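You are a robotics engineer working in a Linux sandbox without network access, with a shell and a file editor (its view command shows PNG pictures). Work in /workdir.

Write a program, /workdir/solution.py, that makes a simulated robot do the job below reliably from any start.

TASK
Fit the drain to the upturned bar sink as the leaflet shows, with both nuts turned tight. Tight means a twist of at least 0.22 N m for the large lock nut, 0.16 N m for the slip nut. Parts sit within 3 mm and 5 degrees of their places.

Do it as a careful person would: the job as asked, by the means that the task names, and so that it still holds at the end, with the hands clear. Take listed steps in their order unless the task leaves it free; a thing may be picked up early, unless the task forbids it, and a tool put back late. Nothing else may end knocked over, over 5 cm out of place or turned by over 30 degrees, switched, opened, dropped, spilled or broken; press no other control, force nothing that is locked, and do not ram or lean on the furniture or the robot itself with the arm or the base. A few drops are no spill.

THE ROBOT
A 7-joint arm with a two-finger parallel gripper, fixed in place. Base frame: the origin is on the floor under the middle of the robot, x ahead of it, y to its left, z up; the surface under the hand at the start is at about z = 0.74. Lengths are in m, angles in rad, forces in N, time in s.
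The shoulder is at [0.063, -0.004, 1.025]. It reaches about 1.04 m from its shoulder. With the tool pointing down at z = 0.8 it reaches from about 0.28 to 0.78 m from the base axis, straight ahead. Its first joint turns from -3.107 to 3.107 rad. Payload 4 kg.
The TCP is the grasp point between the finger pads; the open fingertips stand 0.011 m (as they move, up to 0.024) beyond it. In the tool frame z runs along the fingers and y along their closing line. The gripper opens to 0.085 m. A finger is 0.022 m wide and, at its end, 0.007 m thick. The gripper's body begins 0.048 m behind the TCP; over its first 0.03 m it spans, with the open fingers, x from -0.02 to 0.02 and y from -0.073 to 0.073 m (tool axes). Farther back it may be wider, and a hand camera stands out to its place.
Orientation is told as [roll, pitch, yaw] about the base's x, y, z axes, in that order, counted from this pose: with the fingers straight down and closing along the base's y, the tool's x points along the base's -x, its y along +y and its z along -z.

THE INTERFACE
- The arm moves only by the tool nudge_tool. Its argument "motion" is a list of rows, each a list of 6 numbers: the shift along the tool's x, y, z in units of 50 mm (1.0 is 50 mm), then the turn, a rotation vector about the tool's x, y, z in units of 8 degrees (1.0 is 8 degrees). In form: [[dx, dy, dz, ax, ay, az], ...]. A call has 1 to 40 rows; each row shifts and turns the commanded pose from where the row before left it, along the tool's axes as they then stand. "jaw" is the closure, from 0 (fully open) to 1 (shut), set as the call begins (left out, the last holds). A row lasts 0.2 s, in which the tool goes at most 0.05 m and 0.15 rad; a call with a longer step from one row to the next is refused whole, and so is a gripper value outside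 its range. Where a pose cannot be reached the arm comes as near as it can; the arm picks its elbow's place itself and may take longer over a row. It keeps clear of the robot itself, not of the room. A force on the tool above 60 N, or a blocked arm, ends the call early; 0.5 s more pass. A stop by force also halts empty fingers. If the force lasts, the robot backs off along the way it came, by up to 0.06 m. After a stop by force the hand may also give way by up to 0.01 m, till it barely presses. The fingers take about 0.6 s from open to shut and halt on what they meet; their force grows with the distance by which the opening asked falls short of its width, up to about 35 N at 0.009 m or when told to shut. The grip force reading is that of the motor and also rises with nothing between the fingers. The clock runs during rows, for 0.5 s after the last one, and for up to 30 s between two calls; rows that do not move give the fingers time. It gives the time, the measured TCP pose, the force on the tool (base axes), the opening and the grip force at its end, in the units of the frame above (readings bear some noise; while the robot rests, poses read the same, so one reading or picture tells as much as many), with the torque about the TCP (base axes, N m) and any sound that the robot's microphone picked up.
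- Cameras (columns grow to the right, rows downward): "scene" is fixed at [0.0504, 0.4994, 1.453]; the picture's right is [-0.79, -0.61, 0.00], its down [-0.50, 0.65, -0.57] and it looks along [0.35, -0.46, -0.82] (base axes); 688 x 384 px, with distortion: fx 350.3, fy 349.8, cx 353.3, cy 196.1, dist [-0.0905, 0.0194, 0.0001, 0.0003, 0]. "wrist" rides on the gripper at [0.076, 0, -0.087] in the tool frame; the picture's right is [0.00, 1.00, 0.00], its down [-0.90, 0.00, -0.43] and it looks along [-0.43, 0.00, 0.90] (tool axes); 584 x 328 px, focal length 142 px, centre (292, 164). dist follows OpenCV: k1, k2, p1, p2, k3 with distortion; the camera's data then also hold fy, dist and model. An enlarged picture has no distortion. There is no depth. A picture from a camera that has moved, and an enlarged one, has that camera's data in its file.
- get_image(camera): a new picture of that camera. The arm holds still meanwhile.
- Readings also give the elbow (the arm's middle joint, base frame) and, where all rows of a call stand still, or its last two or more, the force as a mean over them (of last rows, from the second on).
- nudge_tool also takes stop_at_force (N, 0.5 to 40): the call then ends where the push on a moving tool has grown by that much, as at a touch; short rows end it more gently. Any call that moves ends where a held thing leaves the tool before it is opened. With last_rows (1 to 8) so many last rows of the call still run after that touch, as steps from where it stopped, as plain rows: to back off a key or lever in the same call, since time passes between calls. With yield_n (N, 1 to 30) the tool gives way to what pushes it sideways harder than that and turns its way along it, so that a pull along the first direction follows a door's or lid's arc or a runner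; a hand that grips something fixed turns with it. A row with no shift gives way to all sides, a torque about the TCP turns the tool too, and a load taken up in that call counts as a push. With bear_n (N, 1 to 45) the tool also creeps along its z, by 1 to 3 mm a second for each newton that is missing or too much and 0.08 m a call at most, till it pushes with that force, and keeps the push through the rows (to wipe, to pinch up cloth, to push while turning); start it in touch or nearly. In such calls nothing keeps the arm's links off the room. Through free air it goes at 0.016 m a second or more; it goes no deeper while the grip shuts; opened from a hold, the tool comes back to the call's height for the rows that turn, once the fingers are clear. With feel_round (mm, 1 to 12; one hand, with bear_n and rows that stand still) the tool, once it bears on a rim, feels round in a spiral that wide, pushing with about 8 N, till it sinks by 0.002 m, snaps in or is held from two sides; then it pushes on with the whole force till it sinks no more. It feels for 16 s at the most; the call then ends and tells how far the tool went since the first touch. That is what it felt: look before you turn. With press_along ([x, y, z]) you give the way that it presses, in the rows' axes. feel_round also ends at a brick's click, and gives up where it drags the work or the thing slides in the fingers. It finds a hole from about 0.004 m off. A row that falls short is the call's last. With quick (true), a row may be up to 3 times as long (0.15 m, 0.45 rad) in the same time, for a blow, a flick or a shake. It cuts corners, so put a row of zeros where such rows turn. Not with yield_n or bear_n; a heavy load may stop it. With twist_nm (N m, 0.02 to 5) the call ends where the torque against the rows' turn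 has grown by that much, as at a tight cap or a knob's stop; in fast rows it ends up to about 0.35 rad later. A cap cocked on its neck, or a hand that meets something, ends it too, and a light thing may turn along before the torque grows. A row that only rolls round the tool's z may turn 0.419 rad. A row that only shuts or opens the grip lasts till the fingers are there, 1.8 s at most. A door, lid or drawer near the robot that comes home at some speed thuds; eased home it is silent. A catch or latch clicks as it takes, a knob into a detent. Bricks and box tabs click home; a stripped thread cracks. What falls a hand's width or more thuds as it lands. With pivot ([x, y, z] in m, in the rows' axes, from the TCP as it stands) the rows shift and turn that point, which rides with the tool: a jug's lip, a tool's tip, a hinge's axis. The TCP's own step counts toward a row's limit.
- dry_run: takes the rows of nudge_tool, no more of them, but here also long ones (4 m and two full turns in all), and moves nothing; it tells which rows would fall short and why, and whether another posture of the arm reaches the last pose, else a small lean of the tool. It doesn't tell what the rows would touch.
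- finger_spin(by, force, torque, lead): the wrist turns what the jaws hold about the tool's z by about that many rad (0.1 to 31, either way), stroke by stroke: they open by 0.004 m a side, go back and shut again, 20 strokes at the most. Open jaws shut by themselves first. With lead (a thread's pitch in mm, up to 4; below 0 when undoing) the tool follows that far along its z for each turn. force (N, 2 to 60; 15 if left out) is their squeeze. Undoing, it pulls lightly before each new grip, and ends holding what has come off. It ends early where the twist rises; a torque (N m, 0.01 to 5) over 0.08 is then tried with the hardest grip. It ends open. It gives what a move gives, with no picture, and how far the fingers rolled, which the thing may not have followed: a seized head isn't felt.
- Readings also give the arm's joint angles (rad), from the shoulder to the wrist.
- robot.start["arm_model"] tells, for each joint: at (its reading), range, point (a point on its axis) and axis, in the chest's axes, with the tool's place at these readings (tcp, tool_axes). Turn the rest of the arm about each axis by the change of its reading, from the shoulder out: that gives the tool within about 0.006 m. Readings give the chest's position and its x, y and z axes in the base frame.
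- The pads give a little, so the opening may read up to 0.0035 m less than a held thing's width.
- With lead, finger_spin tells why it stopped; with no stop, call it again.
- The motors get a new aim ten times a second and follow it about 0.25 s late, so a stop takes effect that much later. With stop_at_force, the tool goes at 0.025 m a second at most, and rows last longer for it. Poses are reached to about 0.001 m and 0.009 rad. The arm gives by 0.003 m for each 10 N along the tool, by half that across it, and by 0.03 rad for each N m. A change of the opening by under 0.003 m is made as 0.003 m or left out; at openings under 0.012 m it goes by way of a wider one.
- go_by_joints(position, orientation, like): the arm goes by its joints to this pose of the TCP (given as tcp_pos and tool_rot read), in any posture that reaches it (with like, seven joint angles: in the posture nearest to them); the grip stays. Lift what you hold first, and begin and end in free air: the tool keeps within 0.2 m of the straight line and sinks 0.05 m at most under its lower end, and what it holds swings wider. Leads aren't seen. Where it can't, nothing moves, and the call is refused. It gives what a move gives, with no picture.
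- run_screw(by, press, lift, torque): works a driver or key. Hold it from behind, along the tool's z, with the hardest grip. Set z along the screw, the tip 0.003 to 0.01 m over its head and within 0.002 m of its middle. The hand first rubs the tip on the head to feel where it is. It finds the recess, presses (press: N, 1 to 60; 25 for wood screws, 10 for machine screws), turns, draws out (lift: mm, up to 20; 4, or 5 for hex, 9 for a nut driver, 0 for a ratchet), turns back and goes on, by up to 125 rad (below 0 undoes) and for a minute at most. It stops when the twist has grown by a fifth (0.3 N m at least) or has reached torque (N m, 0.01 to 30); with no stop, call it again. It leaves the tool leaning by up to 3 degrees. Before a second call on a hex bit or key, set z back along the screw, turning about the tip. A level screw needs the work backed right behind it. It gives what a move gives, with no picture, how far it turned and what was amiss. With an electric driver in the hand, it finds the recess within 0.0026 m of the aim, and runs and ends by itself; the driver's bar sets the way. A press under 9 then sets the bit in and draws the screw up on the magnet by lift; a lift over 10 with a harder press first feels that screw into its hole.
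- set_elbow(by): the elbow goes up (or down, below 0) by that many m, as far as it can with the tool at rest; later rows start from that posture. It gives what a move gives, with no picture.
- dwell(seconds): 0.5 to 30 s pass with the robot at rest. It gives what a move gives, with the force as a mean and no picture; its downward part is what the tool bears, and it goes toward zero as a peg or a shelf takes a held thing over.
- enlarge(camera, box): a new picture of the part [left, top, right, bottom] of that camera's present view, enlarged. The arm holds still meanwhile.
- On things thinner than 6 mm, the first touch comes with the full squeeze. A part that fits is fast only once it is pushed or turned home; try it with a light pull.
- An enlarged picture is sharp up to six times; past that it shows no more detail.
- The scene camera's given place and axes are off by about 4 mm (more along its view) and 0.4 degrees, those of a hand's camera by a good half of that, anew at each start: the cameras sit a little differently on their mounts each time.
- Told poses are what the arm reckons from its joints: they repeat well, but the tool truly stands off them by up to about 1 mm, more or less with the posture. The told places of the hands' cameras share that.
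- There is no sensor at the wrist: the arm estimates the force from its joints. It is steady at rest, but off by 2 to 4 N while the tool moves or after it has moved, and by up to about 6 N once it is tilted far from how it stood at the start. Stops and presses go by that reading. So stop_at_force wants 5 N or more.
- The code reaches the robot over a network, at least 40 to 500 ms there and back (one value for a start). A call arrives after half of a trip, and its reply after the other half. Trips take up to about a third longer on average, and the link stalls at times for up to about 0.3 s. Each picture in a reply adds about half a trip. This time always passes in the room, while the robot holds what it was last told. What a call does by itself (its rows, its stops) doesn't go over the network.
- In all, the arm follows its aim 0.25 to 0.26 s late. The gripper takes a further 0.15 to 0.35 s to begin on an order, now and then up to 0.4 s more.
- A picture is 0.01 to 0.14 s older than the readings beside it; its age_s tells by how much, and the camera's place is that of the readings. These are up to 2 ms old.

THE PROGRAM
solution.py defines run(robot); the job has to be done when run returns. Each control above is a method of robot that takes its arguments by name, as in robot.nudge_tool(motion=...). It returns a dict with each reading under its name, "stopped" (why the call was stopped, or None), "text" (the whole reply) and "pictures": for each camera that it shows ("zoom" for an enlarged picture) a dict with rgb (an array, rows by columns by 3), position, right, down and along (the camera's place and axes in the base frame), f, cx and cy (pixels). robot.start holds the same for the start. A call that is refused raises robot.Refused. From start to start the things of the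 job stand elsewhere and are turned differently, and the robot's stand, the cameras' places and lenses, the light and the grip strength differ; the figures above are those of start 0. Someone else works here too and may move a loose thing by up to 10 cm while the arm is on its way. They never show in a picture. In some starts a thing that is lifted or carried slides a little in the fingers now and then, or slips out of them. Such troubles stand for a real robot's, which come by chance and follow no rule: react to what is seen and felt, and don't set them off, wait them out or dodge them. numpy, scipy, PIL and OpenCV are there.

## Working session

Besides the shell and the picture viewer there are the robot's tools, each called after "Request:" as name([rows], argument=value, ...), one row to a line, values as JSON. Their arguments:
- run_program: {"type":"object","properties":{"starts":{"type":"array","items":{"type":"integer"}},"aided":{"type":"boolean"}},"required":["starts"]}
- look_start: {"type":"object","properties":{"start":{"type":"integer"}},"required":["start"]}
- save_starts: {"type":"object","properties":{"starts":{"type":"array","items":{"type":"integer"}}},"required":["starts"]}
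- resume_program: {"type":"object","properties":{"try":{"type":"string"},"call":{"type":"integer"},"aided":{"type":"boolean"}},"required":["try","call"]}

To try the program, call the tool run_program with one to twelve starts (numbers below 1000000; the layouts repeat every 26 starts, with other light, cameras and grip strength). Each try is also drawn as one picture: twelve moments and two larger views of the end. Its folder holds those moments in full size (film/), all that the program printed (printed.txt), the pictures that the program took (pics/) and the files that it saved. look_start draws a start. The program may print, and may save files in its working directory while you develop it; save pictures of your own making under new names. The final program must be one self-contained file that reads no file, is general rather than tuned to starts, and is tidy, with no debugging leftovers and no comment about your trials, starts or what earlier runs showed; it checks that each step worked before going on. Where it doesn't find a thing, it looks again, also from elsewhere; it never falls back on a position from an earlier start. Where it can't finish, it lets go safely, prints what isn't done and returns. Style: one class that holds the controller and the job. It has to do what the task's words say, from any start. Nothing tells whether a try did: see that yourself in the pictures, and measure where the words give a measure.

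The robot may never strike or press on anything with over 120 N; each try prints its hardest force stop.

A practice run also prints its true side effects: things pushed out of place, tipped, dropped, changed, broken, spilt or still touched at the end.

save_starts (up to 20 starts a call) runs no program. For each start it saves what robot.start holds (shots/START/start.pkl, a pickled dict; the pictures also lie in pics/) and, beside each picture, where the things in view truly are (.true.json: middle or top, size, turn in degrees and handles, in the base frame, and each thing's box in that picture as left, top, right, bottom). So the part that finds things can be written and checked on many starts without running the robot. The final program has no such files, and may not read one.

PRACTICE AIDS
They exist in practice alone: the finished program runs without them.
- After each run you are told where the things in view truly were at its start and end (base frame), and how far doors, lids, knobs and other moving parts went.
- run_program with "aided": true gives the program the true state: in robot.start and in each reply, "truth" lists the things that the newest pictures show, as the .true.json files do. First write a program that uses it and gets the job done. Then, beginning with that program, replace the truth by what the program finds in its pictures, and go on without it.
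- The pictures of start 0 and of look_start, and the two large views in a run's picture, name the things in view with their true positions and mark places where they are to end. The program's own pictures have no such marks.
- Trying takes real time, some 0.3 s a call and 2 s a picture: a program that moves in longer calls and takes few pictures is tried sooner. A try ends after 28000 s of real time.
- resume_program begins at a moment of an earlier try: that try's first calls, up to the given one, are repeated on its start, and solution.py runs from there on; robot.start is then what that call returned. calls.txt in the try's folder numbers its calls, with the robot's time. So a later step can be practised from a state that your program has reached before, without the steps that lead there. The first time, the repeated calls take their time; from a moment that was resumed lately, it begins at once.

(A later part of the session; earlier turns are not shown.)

```bash
cd /workdir && cat src/job.py; cat src/dev.py; cat build.sh
```

```text
    # ---------------------------------------------------------------- the job

    def hover_camera(self, point, back, heading):
        """Put the camera high over a point, short of it by some way, looking down."""
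        R = attitude(heading, CAMERA_PLUMB)
        p = point - back * unit(R[:, 0] * [1, 1, 0]) - R @ CAMERA_AT
        self.travel(np.append(p[:2], TRAVEL + 0.01), R)

    def find_sink(self):
        """Find the board and the drain in its middle, from one lookout after another."""
        self.jaws(0.085)
        for toward in (0.0, -0.7, 0.7, -1.4, 1.4):
            self.take_posture(toward)
            self.middle, self.board_axes = self.find_board(
                self.view_of(self.robot.get_image(camera="wrist")["pictures"]["wrist"]))
            centre = self.middle + (SINK + DRAIN.height / 2) * UP
            self.hover_camera(centre, 0.09, bearing(centre))
            pose = self.locate(self.look(centre, 0.055), DRAIN, centre, [UP], 0.016, upright=True)
            if pose:
                return self.calibrate(pose[0])
        raise RuntimeError("the sink was not found")

    def calibrate(self, centre):
        """Work out how the camera sits on its mount, and where the drain is, from views round the drain."""
        spread = np.array([2 * MM] * 3 + [0.004] * 3 + [0.02, 0.02, 0.5 * MM])
        centre = np.append(centre[:2], SINK + DRAIN.height / 2)
        equations, misses = [np.diag(0.3 * MM / spread)], [np.zeros(9)]
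        for swing, lean, height in ((0, 0.2, 0.16), (-1.4, 0, 0.06), (0, 0, 0.06), (1.4, 0, 0.06)):
            self.move(centre + height * UP, attitude(bearing(centre) + swing, lean))
            view = self.look(centre, 0.04)
            pose = self.locate(view, DRAIN, centre, [UP], 0.008, upright=True)
            if pose:
                equations.append(np.hstack([view.R, np.cross(view.R.T, pose[0] - view.eye).T, -np.eye(3)]))
                misses.append(centre - pose[0])
        if len(equations) < 4:
            raise RuntimeError("the drain could not be measured")
        solution = np.linalg.lstsq(np.vstack(equations), np.concatenate(misses), rcond=None)[0]
        self.mount, centre = solution[:6], centre + solution[6:]
        self.middle = centre * [1, 1, 0]
        self.fitted = [(DRAIN, (centre, UP))]

    def survey(self, place, back=0.05, swing=0.0, tipped=None):
        """Look down on a place and note the loose parts there; one of them may also be sought tipped over."""
        self.jaws(0.085)
        self.hover_camera(place, back, bearing(place) + swing)
        view, found = self.look(np.append(place[:2], BOARD), 0.19), {}
        fits = [(share, part, pose) for part in ORDER[len(self.fitted) - 1:]
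                for share, pose in self.search(view, part, place)]
        if tipped:
            fits += [(share, tipped, pose) for share, pose in self.search(view, tipped, place, leaning([22], 8))]
        for _, part, pose in sorted(fits, key=lambda fit: -fit[0]):
            if part.name not in found and all(np.linalg.norm((pose[0] - centre)[:2]) > 0.02
                                              for _, (centre, _) in found.values()):
                found[part.name] = part, pose
        for ring in (GASKET, FIBER_RING):
            if ring.name in found and ring.name not in self.loose:
                self.note_fixtures(ring, found[ring.name][1][0])
        self.loose.update(found)
        return found

    def note_fixtures(self, ring, centre):
        """Each ring lies on two rails, and a peg stands across the drain from the gasket's."""
        along, across = self.board_axes.T[:2]
        foot = np.append(centre[:2], BOARD + 4 * MM)
        self.fixtures += [(foot + side * across, along, 4 * MM, 0.037) for side in (-0.018, 0.018)]
        if ring is GASKET:
            self.fixtures.append((np.append(2 * self.middle[:2] - centre[:2], BOARD), UP, 0.013, 0.01))

    def find(self, part):
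        """Find a loose part: where it was last seen, else at the board's ends, else all round the sink."""
        along, across = self.board_axes.T[:2]
        places = [self.middle + WING * along, self.middle - WING * along]
        if part.name in self.loose:
            last = self.loose[part.name][1][0]
            places.sort(key=lambda place: np.linalg.norm(place - last))
            places.insert(0, last)
        looks = [(places[0], 0.05, 0.0, None), *((place, 0.02, 0.5, part) for place in places),
                 *((place, 0.05, -0.5, part) for place in [*places, self.middle - 0.1 * across, self.middle + 0.1 * across])]
        for look in looks:
            if part.name in self.survey(*look):
                return self.loose[part.name][1]
        raise RuntimeError(f"the {part.name} was not found")

    def measure_lying(self, part, pose, slack):
        """A close look at a part where it lies."""
        view = self.look(pose[0], max(part.radius, part.height / 2) + slack)
        pose = self.locate(view, part, pose[0], [pose[1]], slack)
        if pose is None or not self.has_tint(view, part, pose):
            raise RuntimeError(f"the {part.name} is no longer where it was")
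        return pose if slant(pose[1]) > 5 else self.refine(view, part, (pose[0], UP), upright=True)[0]

    def pick(self, part, shunned):
        pose = self.find(part)
        grip = self.plan_grip(part, pose, shunned)
        self.jaws(grip.opening)
        above = part.height - min(part.tips) * MM + 0.025
        self.travel(grip.p + above * UP, grip.R)
        pose = self.measure_lying(part, pose, 0.012)
        self.loose[part.name] = part, pose
        grip = self.plan_grip(part, pose, shunned)
        self.move(grip.p + above * UP, grip.R)
        shunned.append(grip.R)
        self.steer(grip.p, grip.R, np.zeros(3), above - 0.015, 3)
        centre, axis = self.measure_lying(part, pose, 0.006)
        if np.linalg.norm(centre - pose[0]) > 3 * MM:
            raise RuntimeError(f"the {part.name} has shifted")
        centre = self.R.T @ (centre - self.p)
        if part is not GASKET:
            centre[1] = 0
        self.jaws((part.width - (3 if part is FIBER_RING else 9)) * MM)
        if abs(self.gap / MM - part.width) > 3:
            raise RuntimeError(f"the fingers did not get the {part.name}")
        self.held = SimpleNamespace(part=part, centre=centre, axis=self.R.T @ axis, grip=grip)
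        self.move(grip.p + 0.02 * UP)
        self.measure_held()

    def measure_held(self, others=()):
        """See how the part sits in the fingers now. Gives how far its foot has moved in them."""
        held, part = self.held, self.held.part
        if abs(self.gap / MM - part.width) > 3:
            raise RuntimeError(f"the {part.name} slipped out of the fingers")
        centre, axis = self.p + self.R @ held.centre, self.R @ held.axis
        view = self.look(centre, max(part.radius, part.height / 2) + 0.008)
        swung = [turn(angle * self.R[:, 1]) @ axis for angle in span(0.42, 0.07)]
        pose = self.locate(view, part, centre, swung, 0.008, others)
        if pose is None:
            raise RuntimeError(f"the {part.name} is not seen in the fingers")
        held.centre, held.axis = self.R.T @ (pose[0] - self.p), self.R.T @ pose[1]
        return np.linalg.norm(pose[0] - centre - part.height / 2 * (pose[1] - axis))

    def holding_at(self, foot, heading):
        """The tool pose that stands the held part upright with its foot at a point."""
        R = attitude(heading, self.held.grip.lean)
        R = tilt(R @ self.held.axis, UP) @ R
        return foot + self.held.part.height / 2 * UP - R @ self.held.centre, R

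    def measure_fitted(self, index):
        """The pose of the drain or of a part on it, as the camera sees it from here."""
        part, (centre, _) = self.fitted[index]
        others = [thing for thing in self.fitted if thing[0] is not part]
        if self.held:
            others.append((self.held.part, (self.p + self.R @ self.held.centre, self.R @ self.held.axis)))
        view = self.look(centre, max(part.radius, part.height / 2) + 0.012)
        pose = self.locate(view, part, centre, [UP], 0.004, others, upright=part is not TAILPIECE)
        if pose is None:
            raise RuntimeError(f"the {part.name} is not seen in its place")
        return pose

    def place(self, part):
        """Bring the held part down over or into what takes it, as far as the fingers can go, and let go."""
        heading = bearing(self.middle)
        taker = -1 if part in (TAILPIECE, SLIP_NUT) else 0
        top = max(pose[0][2] + thing.height / 2 for thing, pose in self.fitted)
        aside = self.middle + turn(heading * UP) @ [-0.05, 0.035, 0] + (top + 0.02) * UP
        for attempt in range(4):
            p, R = self.holding_at(aside, heading)
            self.travel(p, R, p[2])
            self.measure_held()
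            self.move(*self.holding_at(aside, heading))
            centre, axis = self.measure_fitted(taker)
            mouth = centre + self.fitted[taker][0].height / 2 * axis
            sink = mouth[2] - top + SINK
            self.move(*self.holding_at(mouth + 0.012 * UP, heading))
            self.measure_held(self.fitted)
            entry, R = self.holding_at(np.append(mouth[:2], sink + (part.meets + 1.5) * MM), heading)
            p = entry - (part.meets + 1.5 - part.home) * MM * UP
            hand = self.hand(self.gap)
            heights = np.arange(-1, 120, 0.25) * MM
            balls = p + heights[:, None, None] * UP + hand[:, :3] @ R.T
            lowest = p[2] + heights[np.argmax(self.clearance(balls, hand[:, 3], self.fitted) > 1.2 * MM)]
            entry[2] = max(entry[2], lowest)
            self.steer(entry, R, self.held.centre - part.height / 2 * self.held.axis, 0.008, 4)
            if entry[2] > lowest:
                self.feel(self.aim[0] + (lowest - entry[2]) * UP, 9)
            if self.p[2] - lowest < (9 if part is LOCK_NUT else 2.5) * MM:
                self.release()
                return
        raise RuntimeError(f"the {part.name} would not go on")

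    def release(self):
        width, self.held = self.held.part.width, None
        self.jaws((width + 14) * MM)
        self.move(self.aim[0] + 0.03 * UP)

    def put_back(self):
        """Set a held part down where it came from, open the hand and lift it."""
        if self.held and abs(self.gap / MM - self.held.part.width) < 3:
            grip = self.held.grip
            self.travel(grip.p + 0.02 * UP, grip.R, TRAVEL + 0.03)
            self.feel(grip.p, 8)
        if self.held:
            self.release()
        elif self.gap < 0.07:
            self.jaws(self.gap + 0.012)
        self.rise()

    def inspect(self, part, heights):
        """How a part sits on the drain: its pose and its foot's height above home, or None if it isn't there."""
        home = self.middle + (SINK + part.home * MM + part.height / 2) * UP
        top = max(home[2] + part.height / 2, *(pose[0][2] + thing.height / 2 for thing, pose in self.fitted))
        for swing in (0.0, 0.8):
            self.move(self.middle + (top + 0.035) * UP, attitude(bearing(self.middle) + swing))
            view = self.look(home + 0.008 * UP, max(part.radius, part.height / 2) + 0.014)
            for height, axes in heights:
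                pose = self.locate(view, part, home + height * MM * UP, axes, 0.005, self.fitted)
                if pose:
                    return pose, (pose[0][2] - home[2]) / MM
        return None

    def push_down(self, part, pose):
        """Push a ring that hangs on the drain down to its seat with both fingertips."""
        toward = bearing(self.middle)
        high_side = np.arctan2(-pose[1][1], -pose[1][0])
        R = attitude(toward + wrap(2 * (high_side + np.pi / 2 - toward)) / 2)
        self.jaws(0.049)
        seat = self.middle + (SINK + part.home * MM + part.height + self.tip(0.049)) * UP
        self.move(seat + 0.055 * UP, R)
        self.steer(seat + 0.036 * UP, R, np.zeros(3), 0.008, 2)
        self.feel(self.aim[0] - 0.036 * UP, 15)
        self.move(seat + 0.055 * UP)

    def swing_nut(self, part, centre, swings, drop=0.0, **options):
        """Swing the hand about a nut's axis through headings counted from the outward one."""
        poses = [self.nut_pose(part, centre - fall * UP, swing)
                 for swing, fall in zip(swings, np.linspace(0, drop, len(swings)))]
        return self.send(poses, **options)

    def nut_pose(self, part, centre, swing):
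        """The tool pose that grips a nut on the drain; by the pipe, the hand has to lean to keep its palm clear."""
        lean, pads = (0.61, [1, 0, 13]) if part is SLIP_NUT else (0.0, [0, 0, 16.5])
        R = attitude(bearing(self.middle) + swing, lean)
        return centre - R @ pads * MM, R

    def tighten(self, part, pose):
        """Run a nut down its thread stroke by stroke, then turn it in small steps until it is tight."""
        centre, opening = pose[0], (part.width + 12) * MM
        home = SINK + part.home * MM + part.height / 2
        self.jaws(opening)
        p, R = self.nut_pose(part, centre, 1.5)
        self.travel(p - 0.07 * R[:, 2], R, self.p[2])
        if self.feel(p, 12):
            raise RuntimeError(f"the hand cannot get round the {part.name}")
        for stroke in range(14):
            self.jaws((part.width - 5) * MM)
            stopped = self.swing_nut(part, centre, np.linspace(1.5, -1.5, 40), 3 / (2 * np.pi) * PITCH, twist_nm=0.4)
            swing = wrap(np.arctan2(self.R[0, 1], -self.R[1, 1]) - bearing(self.middle))
            centre = centre - (1.5 - swing) / (2 * np.pi) * PITCH * UP
            if stopped:
                for step in range(12):
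                    swing -= 0.02
                    self.swing_nut(part, centre, [swing] * 2)
            self.jaws(opening)
            if stopped:
                break
            self.swing_nut(part, centre, np.linspace(swing, 1.5, 28))
        self.move(self.aim[0] - 0.07 * self.aim[1][:, 2])
        self.rise(self.aim[0][2] + 0.02)

    def seat(self, part):
        """See that a part is on the drain, and bring it home if it isn't yet."""
        heights = [(0, [UP])]
        if part in (GASKET, FIBER_RING):
            heights += [(rise, leaning([0, 12, 24], 12)) for rise in (16, 8, 24)]
        if part in (LOCK_NUT, SLIP_NUT):
            heights = [(3, [UP]), (10, [UP])]
        tight = part not in (LOCK_NUT, SLIP_NUT)
        for _ in range(5):
            seen = self.inspect(part, heights)
            if seen is None:
                return False
            pose, above = seen
            if tight and above < 1.5 and slant(pose[1]) < 4:
                self.fitted.append((part, pose))
                del self.loose[part.name]
                return True
            if part in (GASKET, FIBER_RING):
                self.push_down(part, pose)
            elif part in (LOCK_NUT, SLIP_NUT):
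                self.tighten(part, pose)
                tight = True
        return False

    def fit(self, part):
        shunned, trouble = [], None
        for _ in range(5):
            try:
                self.take_posture(bearing(self.middle))
                self.pick(part, shunned)
                self.place(part)
                if self.seat(part):
                    return
                raise RuntimeError(f"the {part.name} is not in its place")
            except RuntimeError as error:
                trouble = error
                print(f"Trying again: {error}.")
                self.put_back()
        raise trouble

    def work(self):
        try:
            self.find_sink()
            for side in (-1, 1):
                self.survey(self.middle + side * WING * self.board_axes[:, 0])
            for part in ORDER:
                self.fit(part)
            print("The drain is fitted and both nuts are tight.")
        except (RuntimeError, self.robot.Refused) as error:
            print(f"Stopped: {error}. Not done:", ", ".join(part.name for part in ORDER[max(len(self.fitted) - 1, 0):]))
        self.put_back()


def run(robot):
    DrainFitter(robot).work()


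import pickle, time, os
F = lambda a, n=1: np.round(np.array(a, float), n).tolist()
class Log(DrainFitter):
    count = 0
    truth = {}
    t = 0
    def say(self, *a):
        with open('log.txt', 'a') as f: print('%3d %5.0f' % (self.calls, self.t), *a, file=f)
    def __init__(self, robot):
        outer = self; self.calls = 0
        class Proxy:
            start = robot.start; Refused = robot.Refused
            def __getattr__(s, name):
                def call(**k):
                    r = getattr(robot, name)(**k); outer.calls += 1
                    for t in r.get('truth') or []: outer.truth[t['name']] = t
                    outer.t = r.get('time', outer.t); outer.last = r
                    for line in r['text'].split('\n'):
                        if any(w in line for w in ('sound', 'heard', 'out of reach', 'crack', 'thud', 'click')): outer.say('  TEXT', line[:160])
                    if r.get('stopped'): outer.say('  STOP', r['stopped'][:110], F(r.get('tcp_pos', 0), 4), F(r.get('force', 0)), F(r.get('moment', 0), 2), r.get('grip_width'))
                    return r
                return call
        super().__init__(Proxy())
    def view_of(self, picture):
        view = super().view_of(picture); view.n = self.calls
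        pickle.dump(dict(pic=picture, p=self.p, R=self.R, gap=self.gap, mount=self.mount, middle=self.middle, board_axes=self.board_axes, truth=dict(self.truth)), open('v_%03d.pkl' % view.n, 'wb'))
        return view
    def refine(self, *a, **k):
        r = super().refine(*a, **k); self.shares.append(r[1]); self.poses.append(r[0]); return r
    shares = []; poses = []
    def locate(self, view, part, centre, axes, slack, others=(), **k):
        self.shares = []; self.poses = []
        r = super().locate(view, part, centre, axes, slack, others, **k); b = self.poses[int(np.argmax(self.shares))]
        self.say('  loc', part.name, 'OK ' if r else 'BAD', '%.2f' % max(self.shares), F(b[0] * 1e3), 'd', F((b[0] - centre) * 1e3), 'slant %.1f' % slant(b[1]))
        with open('fits.pkl', 'ab') as f: pickle.dump(dict(n=view.n, part=part.name, centre=centre, axes=axes, slack=slack, others=[(o.name, q) for o, q in others], k=k, pose=b, share=max(self.shares), ok=bool(r)), f)
        return r
    def survey(self, *a, **k):
        found = super().survey(*a, **k)
        self.say('survey', {n[:5]: F(self.loose[n][1][0] * 1e3, 0) for n in found}); return found
    def calibrate(self, c):
        super().calibrate(c); self.say('mount', F(self.mount * 1e3), 'drain', F(self.fitted[0][1][0] * 1e3), 'board %.1f' % np.degrees(np.arctan2(*self.board_axes[1::-1, 0])))
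    def plan_grip(self, part, pose, shunned):
        g = super().plan_grip(part, pose, shunned)
        self.say('grip', part.name, F(g.p * 1e3), 'swing %.1f lean %.0f' % (wrap(np.arctan2(g.R[0, 1], -g.R[1, 1]) - bearing(pose[0])), np.degrees(g.lean))); return g
    def steer(self, p, R, point, *a):
        super().steer(p, R, point, *a); self.say('  steer err', F((self.p + self.R @ point - p - R @ point) * 1e3, 2), 'F', F(self.force))
    def feel(self, p, force):
        r = super().feel(p, force)
        if force != 10: self.say('  feel', r, 'off', F((self.p - p) * 1e3, 2), 'F', F(self.force))
        return r
    def measure_held(self, *a):
        r = super().measure_held(*a); self.say('  held', F(self.held.centre * 1e3), F(np.degrees(self.held.axis[:2])), 'gap %.1f moved %.1f' % (self.gap * 1e3, r * 1e3)); return r
    def swing_nut(self, part, centre, swings, *a, **k):
        r = super().swing_nut(part, centre, swings, *a, **k)
        self.say('  swing %.3f -> %.3f at %.3f' % (swings[0], swings[-1], wrap(np.arctan2(self.R[0, 1], -self.R[1, 1]) - bearing(self.middle))), 'z %.1f' % (centre[2] * 1e3), 'Mz %.2f' % self.moment[2], 'F', F(self.force), 'gap %.1f' % (self.gap * 1e3)); return r
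    def jaws(self, w):
        super().jaws(w); self.say('  jaws %.0f -> %.1f Mz %.2f' % (w * 1e3, self.gap * 1e3, self.moment[2]))
    def fit(self, part):
        self.say('=====', part.name); super().fit(part)
    def put_back(self):
        self.say('PUT BACK'); super().put_back()
def run(robot):
    Log(robot).work()
cd /workdir; cat src/head.py src/parts.py src/moving.py src/vision.py src/room.py src/job.py > core.py
if [ "$1" = dev ]; then cat core.py src/dev.py > solution.py; else cp core.py solution.py; fi
python3 -m py_compile solution.py
```

```bash
cd /workdir && cat runs/020_start22/log.txt | cut -c1-190 | sed -n 1,400p | awk 'NR>=95'; cat tmp/ed.py
```

```text
165   330   jaws 52 -> 57.6 Mz -0.07
166   340   swing 1.500 -> -1.500 at -1.505 z 870.2 Mz -0.14 F [-1.1, 2.2, 1.6] gap 57.6
167   342   jaws 69 -> 68.8 Mz -0.12
168   348   swing -1.505 -> 1.500 at 1.500 z 869.2 Mz -0.01 F [0.0, 1.4, 0.7] gap 68.8
169   350   jaws 52 -> 58.0 Mz 0.00
170   359   swing 1.500 -> -1.500 at -1.507 z 869.2 Mz 0.08 F [2.0, -1.0, 0.7] gap 58.0
171   361   jaws 69 -> 69.2 Mz 0.08
172   367   swing -1.507 -> 1.500 at 1.496 z 868.3 Mz 0.02 F [-0.4, 0.2, 0.0] gap 69.2
173   369   jaws 52 -> 57.2 Mz 0.06
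174   379   swing 1.500 -> -1.500 at -1.505 z 868.3 Mz 0.08 F [1.0, 1.4, 0.6] gap 57.2
175   382   jaws 69 -> 69.6 Mz -0.02
176   388   swing -1.505 -> 1.500 at 1.496 z 867.3 Mz 0.00 F [0.1, 1.5, 1.2] gap 69.6
177   390   jaws 52 -> 56.4 Mz 0.11
178   398   swing 1.500 -> -1.500 at -1.502 z 867.3 Mz 0.12 F [-1.8, 1.9, 3.8] gap 56.0
179   400   jaws 69 -> 69.6 Mz 0.09
180   406   swing -1.502 -> 1.500 at 1.491 z 866.4 Mz 0.04 F [0.7, 2.5, 1.8] gap 69.6
181   408   jaws 52 -> 57.6 Mz 0.13
182   417   swing 1.500 -> -1.500 at -1.507 z 866.4 Mz 0.17 F [1.8, 1.4, 0.4] gap 57.6
183   419   jaws 69 -> 68.8 Mz 0.13
184   425   swing -1.507 -> 1.500 at 1.496 z 865.4 Mz -0.01 F [-0.6, -1.6, 3.4] gap 68.8
185   427   jaws 52 -> 52.4 Mz -0.04
186   439   swing 1.500 -> -1.500 at -1.507 z 865.4 Mz 0.01 F [-0.5, -2.1, 8.3] gap 52.0
187   441   jaws 69 -> 68.8 Mz -0.03
188   447   swing -1.507 -> 1.500 at 1.491 z 864.4 Mz -0.03 F [0.7, 1.5, 1.2] gap 68.8
189   449   jaws 52 -> 56.4 Mz -0.20
190   451   STOP stopped in row 4: the torque grew by the amount asked; the commanded pose is now the measured one [0.6051, -0.2014, 0.8876] [2.7, 3.1, 2.8] [-0.33, 0.1, -0.15] 0.056
190   451   swing 1.500 -> -1.500 at 1.432 z 864.4 Mz -0.15 F [2.7, 3.1, 2.8] gap 56.0
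191   452   swing 1.412 -> 1.412 at 1.425 z 864.4 Mz 0.31 F [-1.9, 2.3, 12.2] gap 56.0
192   453   swing 1.392 -> 1.392 at 1.409 z 864.4 Mz 0.44 F [-2.4, -1.7, 11.6] gap 56.4
193   454   swing 1.372 -> 1.372 at 1.390 z 864.4 Mz 0.49 F [-3.7, 0.3, 10.9] gap 56.4
194   455   swing 1.352 -> 1.352 at 1.371 z 864.4 Mz 0.50 F [-4.1, 1.3, 10.3] gap 56.8
195   456   swing 1.332 -> 1.332 at 1.355 z 864.4 Mz 0.54 F [-2.8, 2.3, 8.0] gap 56.8
196   457   swing 1.312 -> 1.312 at 1.329 z 864.4 Mz 0.47 F [-4.3, 2.1, 11.1] gap 57.2
197   458   swing 1.292 -> 1.292 at 1.310 z 864.4 Mz 0.50 F [-4.8, 1.9, 6.4] gap 57.2
198   459   swing 1.272 -> 1.272 at 1.291 z 864.4 Mz 0.53 F [-4.4, 2.4, 5.9] gap 57.6
199   460   swing 1.252 -> 1.252 at 1.271 z 864.4 Mz 0.57 F [-4.7, 1.9, 7.4] gap 57.6
200   461   swing 1.232 -> 1.232 at 1.252 z 864.4 Mz 0.54 F [-4.0, 1.3, 7.7] gap 57.6
201   462   swing 1.212 -> 1.212 at 1.233 z 864.4 Mz 0.68 F [-6.0, 1.3, 4.6] gap 58.0
202   463   swing 1.192 -> 1.192 at 1.214 z 864.4 Mz 0.66 F [-4.2, 1.3, 6.5] gap 58.0
203   465   jaws 69 -> 69.2 Mz 0.08
207   472   loc lock nut OK  0.74 [606.5, -200.6, 865.3] d [0.3, -0.1, -3.4] slant 0.4
207   472 ===== collared washer
211   481   jaws 85 -> 85.2 Mz -0.01
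213   484 survey {'slip ': [604.0, -456.0, 758.0], 'colla': [513.0, -483.0, 758.0]}
213   484 grip collared washer [513.5, -483.0, 778.7] swing 0.0 lean 0
214   488   jaws 51 -> 51.2 Mz -0.05
217   493   loc collared washer OK  0.85 [511.7, -482.8, 761.2] d [-1.7, 0.2, 3.4] slant 0.3
217   493 grip collared washer [511.7, -482.8, 780.5] swing 0.0 lean 0
222   500   steer err [0.21, 0.4, -0.46] F [2.7, 0.4, 2.6]
223   500   loc collared washer OK  0.84 [511.6, -483.2, 761.1] d [-0.1, -0.4, -0.0] slant 0.3
224   503   jaws 28 -> 36.8 Mz 0.00
226   504   loc collared washer OK  0.82 [511.2, -482.9, 781.7] d [-0.2, 0.2, -0.4] slant 0.7
226   504   held [-0.1, -0.0, 19.4] [-0.0, 0.9] gap 36.8 moved 0.5
229   513   loc collared washer OK  0.83 [571.1, -150.9, 918.6] d [0.1, -0.3, -0.1] slant 0.2
229   513   held [0.1, 0.3, 19.5] [-0.0, 0.9] gap 36.8 moved 0.3
231   515   loc drain OK  0.82 [606.7, -201.0, 872.7] d [0.6, -0.4, 0.2] slant 0.0
233   517   loc collared washer OK  0.80 [606.0, -201.5, 910.5] d [-0.1, -0.2, 0.2] slant 0.3
233   517   held [0.1, 0.4, 19.3] [-0.1, 1.1] gap 36.8 moved 0.2
238   523   steer err [-0.31, 0.39, 0.48] F [2.0, 1.6, 3.9]
239   525   feel False off [-0.5, -0.34, -0.0] F [0.4, 0.5, 1.1]
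240   526   jaws 51 -> 50.8 Mz 0.16
243   529   loc collared washer OK  0.83 [606.7, -200.5, 892.4] d [0.5, -0.0, 0.4] slant 0.4
243   529 ===== tailpiece
247   538   jaws 85 -> 85.2 Mz 0.00
249   542 survey {'slip ': [603.0, -456.0, 761.0], 'tailp': [734.0, -400.0, 790.0]}
249   542 grip tailpiece [732.2, -398.7, 814.7] swing 0.0 lean 15
250   545   jaws 45 -> 45.2 Mz -0.19
253   549   loc tailpiece OK  0.82 [733.0, -399.6, 791.5] d [-1.0, 0.1, 1.8] slant 0.4
253   549 grip tailpiece [731.2, -398.7, 816.6] swing 0.0 lean 15
258   560   steer err [-0.23, 0.09, -0.52] F [-0.1, 2.9, 2.1]
259   560   loc tailpiece OK  0.74 [732.5, -399.6, 791.4] d [-0.4, 0.1, -0.3] slant 0.4
260   562   jaws 22 -> 30.8 Mz -0.02
262   563   loc tailpiece OK  0.71 [732.8, -400.0, 812.5] d [0.1, -0.3, -0.0] slant 0.3
262   563   held [-4.4, 0.2, 24.1] [14.8, -0.0] gap 30.8 moved 0.4
265   572   loc tailpiece OK  0.64 [571.4, -150.2, 956.9] d [0.3, -0.1, -0.2] slant 0.1
265   572   held [-4.1, 0.2, 24.3] [15.0, 0.0] gap 30.8 moved 0.3
267   573   loc collared washer OK  0.89 [607.0, -200.7, 892.5] d [0.3, -0.2, 0.1] slant 0.0
269   575   loc tailpiece OK  0.70 [606.7, -200.4, 949.3] d [-0.3, 0.3, 0.4] slant 0.2
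269   575   held [-4.4, -0.0, 23.9] [14.8, 0.0] gap 30.8 moved 0.5
274   581   steer err [-0.11, 0.22, 0.27] F [0.2, 0.8, 2.8]
275   583   feel False off [0.16, 0.2, 1.3] F [-0.5, 2.0, 2.9]
276   585   jaws 45 -> 44.8 Mz 0.08
279   588   loc tailpiece OK  0.78 [607.8, -200.4, 931.0] d [1.7, 0.1, 0.5] slant 0.5
279   588 ===== slip nut
283   597   jaws 85 -> 84.8 Mz -0.16
285   600 survey {'slip ': [604.0, -456.0, 756.0]}
285   600 grip slip nut [602.3, -455.1, 777.6] swing 0.0 lean 5
286   603   jaws 62 -> 62.0 Mz 0.03
289   608   loc slip nut OK  0.86 [601.9, -455.8, 761.8] d [-1.7, 0.5, 5.4] slant 0.5
289   608 grip slip nut [600.7, -454.8, 778.8] swing 0.0 lean 5
294   615   steer err [0.25, -0.18, 0.01] F [-0.1, 1.3, 2.2]
295   615   loc slip nut OK  0.86 [601.7, -456.0, 761.9] d [-0.1, -0.3, 0.3] slant 0.4
296   618   jaws 39 -> 47.6 Mz -0.16
298   619   loc slip nut OK  0.82 [601.7, -455.5, 781.7] d [0.3, -0.2, -0.3] slant 0.4
298   619   held [-0.1, -0.0, 17.4] [4.9, 0.4] gap 47.6 moved 0.5
301   628   loc slip nut OK  0.80 [570.8, -150.7, 996.3] d [-0.3, -0.4, 0.1] slant 0.2
301   628   held [-0.2, 0.4, 17.3] [4.9, 0.3] gap 47.6 moved 0.5
303   630   loc tailpiece OK  0.78 [607.7, -200.2, 930.0] d [-0.1, 0.2, -1.0] slant 0.5
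305   632   loc slip nut OK  0.79 [607.6, -200.6, 987.4] d [0.1, 0.3, 0.1] slant 0.2
305   632   held [-0.2, 0.1, 17.2] [4.9, 0.3] gap 47.6 moved 0.4
310   638   steer err [-0.78, -0.83, 0.18] F [-0.6, 0.2, 0.9]
312   648   feel False off [-0.46, -0.53, 0.71] F [0.6, 3.0, 2.3]
313   650   jaws 62 -> 61.6 Mz 0.05
316   653   loc slip nut OK  0.68 [606.7, -200.2, 896.7] d [0.6, 0.3, 3.7] slant 0.6
317   654   jaws 60 -> 58.4 Mz -0.07
322   673   feel False off [-0.34, -0.51, 0.01] F [1.2, 1.3, 2.2]
323   675   jaws 43 -> 46.8 Mz 0.06
324   684   swing 1.500 -> -1.500 at -1.501 z 896.7 Mz -0.13 F [-0.2, 3.5, 4.1] gap 46.8
325   686   jaws 60 -> 60.0 Mz -0.29
326   692   swing -1.501 -> 1.500 at 1.506 z 895.7 Mz 0.00 F [0.7, 2.0, 3.2] gap 60.0
327   694   jaws 43 -> 47.2 Mz 0.03
328   703   swing 1.500 -> -1.500 at -1.492 z 895.7 Mz 0.15 F [4.1, 1.4, 2.3] gap 46.8
329   705   jaws 60 -> 59.2 Mz 0.03
330   711   swing -1.492 -> 1.500 at 1.506 z 894.8 Mz 0.14 F [1.5, 2.3, 1.4] gap 59.2
331   713   jaws 43 -> 48.0 Mz -0.04
332   722   swing 1.500 -> -1.500 at -1.487 z 894.8 Mz 0.00 F [6.3, 2.7, 4.6] gap 48.0
333   724   jaws 60 -> 60.0 Mz 0.02
334   730   swing -1.487 -> 1.500 at 1.507 z 893.8 Mz 0.01 F [0.3, 1.4, 3.3] gap 60.0
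335   732   jaws 43 -> 47.6 Mz -0.17
336   741   swing 1.500 -> -1.500 at -1.480 z 893.8 Mz 0.17 F [5.3, 7.4, 2.3] gap 47.6
337   743   jaws 60 -> 59.6 Mz 0.11
338   750   swing -1.480 -> 1.500 at 1.514 z 892.9 Mz 0.25 F [1.6, 1.7, 2.5] gap 59.6
339   752   jaws 43 -> 46.4 Mz 0.14
340   760   swing 1.500 -> -1.500 at -1.470 z 892.9 Mz 0.17 F [8.6, 8.6, 3.3] gap 46.4
341   763   jaws 60 -> 60.0 Mz -0.12
342   769   swing -1.470 -> 1.500 at 1.517 z 892.0 Mz 0.00 F [-0.5, 2.1, 2.2] gap 59.6
343   771   jaws 43 -> 47.2 Mz -0.18
344   777   STOP stopped in row 24: the torque grew by the amount asked; the commanded pose is now the measured one [0.5923, -0.1959, 0.9085] [2.7, 2.1, 2.5] [0.0, 0.39, -0.15] 0.0464
344   777   swing 1.500 -> -1.500 at -0.132 z 892.0 Mz -0.15 F [2.7, 2.1, 2.5] gap 46.4
345   778   swing -0.152 -> -0.152 at -0.152 z 891.4 Mz -0.11 F [-7.0, 3.7, 13.2] gap 46.4
346   779   swing -0.172 -> -0.172 at -0.174 z 891.4 Mz -0.11 F [-8.1, 4.5, 12.0] gap 46.4
347   780   swing -0.192 -> -0.192 at -0.186 z 891.4 Mz -0.19 F [-6.2, 5.1, 12.0] gap 46.4
348   781   swing -0.212 -> -0.212 at -0.215 z 891.4 Mz -0.10 F [-6.7, 4.8, 13.0] gap 46.4
349   782   swing -0.232 -> -0.232 at -0.233 z 891.4 Mz 0.04 F [-7.3, 3.8, 13.4] gap 46.4
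350   783   swing -0.252 -> -0.252 at -0.254 z 891.4 Mz 0.11 F [-8.2, 2.1, 12.8] gap 46.4
351   784   swing -0.272 -> -0.272 at -0.274 z 891.4 Mz 0.11 F [-8.7, 2.5, 13.7] gap 46.4
352   786   swing -0.292 -> -0.292 at -0.296 z 891.4 Mz 0.02 F [-6.2, 1.2, 13.4] gap 46.4
353   786   swing -0.312 -> -0.312 at -0.307 z 891.4 Mz -0.04 F [-5.3, 3.4, 10.9] gap 46.4
354   788   swing -0.332 -> -0.332 at -0.325 z 891.4 Mz 0.00 F [-8.1, 4.9, 11.7] gap 46.4
355   788   swing -0.352 -> -0.352 at -0.345 z 891.4 Mz 0.17 F [-6.8, 2.1, 12.5] gap 46.4
356   790   swing -0.372 -> -0.372 at -0.369 z 891.4 Mz -0.08 F [-3.3, 2.1, 9.7] gap 46.4
357   792   jaws 60 -> 60.0 Mz -0.08
361   798   loc slip nut OK  0.69 [607.8, -201.0, 891.9] d [1.7, -0.5, -1.1] slant 0.5
362   799   jaws 60 -> 60.0 Mz 0.11
366   817   feel False off [0.98, 1.25, 0.87] F [0.6, 0.4, 2.7]
367   819   jaws 43 -> 48.0 Mz 0.02
368   828   STOP stopped in row 39: the torque grew by the amount asked; the commanded pose is now the measured one [0.6066, -0.194, 0.902] [-2.2, -0.5, 2.7] [-0.11, -0.35, -0.06] 0.0476
368   828   swing 1.500 -> -1.500 at -1.332 z 891.9 Mz -0.06 F [-2.2, -0.5, 2.7] gap 47.6
369   829   swing -1.352 -> -1.352 at -1.346 z 891.0 Mz 0.25 F [-5.9, -1.2, 5.0] gap 47.6
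370   830   swing -1.372 -> -1.372 at -1.356 z 891.0 Mz 0.50 F [-7.0, -0.7, 5.3] gap 47.6
371   831   swing -1.392 -> -1.392 at -1.378 z 891.0 Mz 0.31 F [-6.1, -1.0, 4.7] gap 48.0
372   832   swing -1.412 -> -1.412 at -1.399 z 891.0 Mz 0.34 F [-5.3, -0.5, 4.6] gap 48.0
373   833   swing -1.432 -> -1.432 at -1.419 z 891.0 Mz 0.22 F [-4.0, -0.8, 5.4] gap 48.0
374   834   swing -1.452 -> -1.452 at -1.442 z 891.0 Mz 0.31 F [-6.5, -0.8, 4.1] gap 48.0
375   835   swing -1.472 -> -1.472 at -1.460 z 891.0 Mz 0.45 F [-6.3, -0.5, 3.6] gap 48.0
376   836   swing -1.492 -> -1.492 at -1.477 z 891.0 Mz 0.37 F [-6.0, -0.8, 3.6] gap 48.0
377   837   swing -1.512 -> -1.512 at -1.502 z 891.0 Mz 0.53 F [-5.7, 1.1, 3.4] gap 47.6
378   838   swing -1.532 -> -1.532 at -1.521 z 891.0 Mz 0.45 F [-6.5, -1.3, 3.9] gap 47.6
379   839   swing -1.552 -> -1.552 at -1.542 z 891.0 Mz 0.39 F [-6.2, -0.8, 2.9] gap 47.6
380   840   swing -1.572 -> -1.572 at -1.568 z 891.0 Mz 0.47 F [-6.7, 0.3, 2.8] gap 47.6
381   842   jaws 60 -> 59.6 Mz 0.23
385   851   loc slip nut OK  0.70 [607.9, -199.5, 890.8] d [1.8, 1.1, -2.2] slant 0.4
385   851 PUT BACK
386   853   jaws 72 -> 71.6 Mz 0.20
def sub(f,a,b):
    f='/workdir/src/'+f+'.py'; s=open(f).read(); assert s.count(a)==1,(f,a,s.count(a)); open(f,'w').write(s.replace(a,b))
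def method(f,name,new):
    import re
    f='/workdir/src/'+f+'.py'; s=open(f).read(); m=re.search(r'(    @staticmethod\n)?    def %s\(.*?\n\n(?=    def |    @|    #|\n|\Z)'%name,s,re.S); assert m,name
    open(f,'w').write(s[:m.start()]+(new.strip('\n')+'\n\n' if new else '')+s[m.end():])
```

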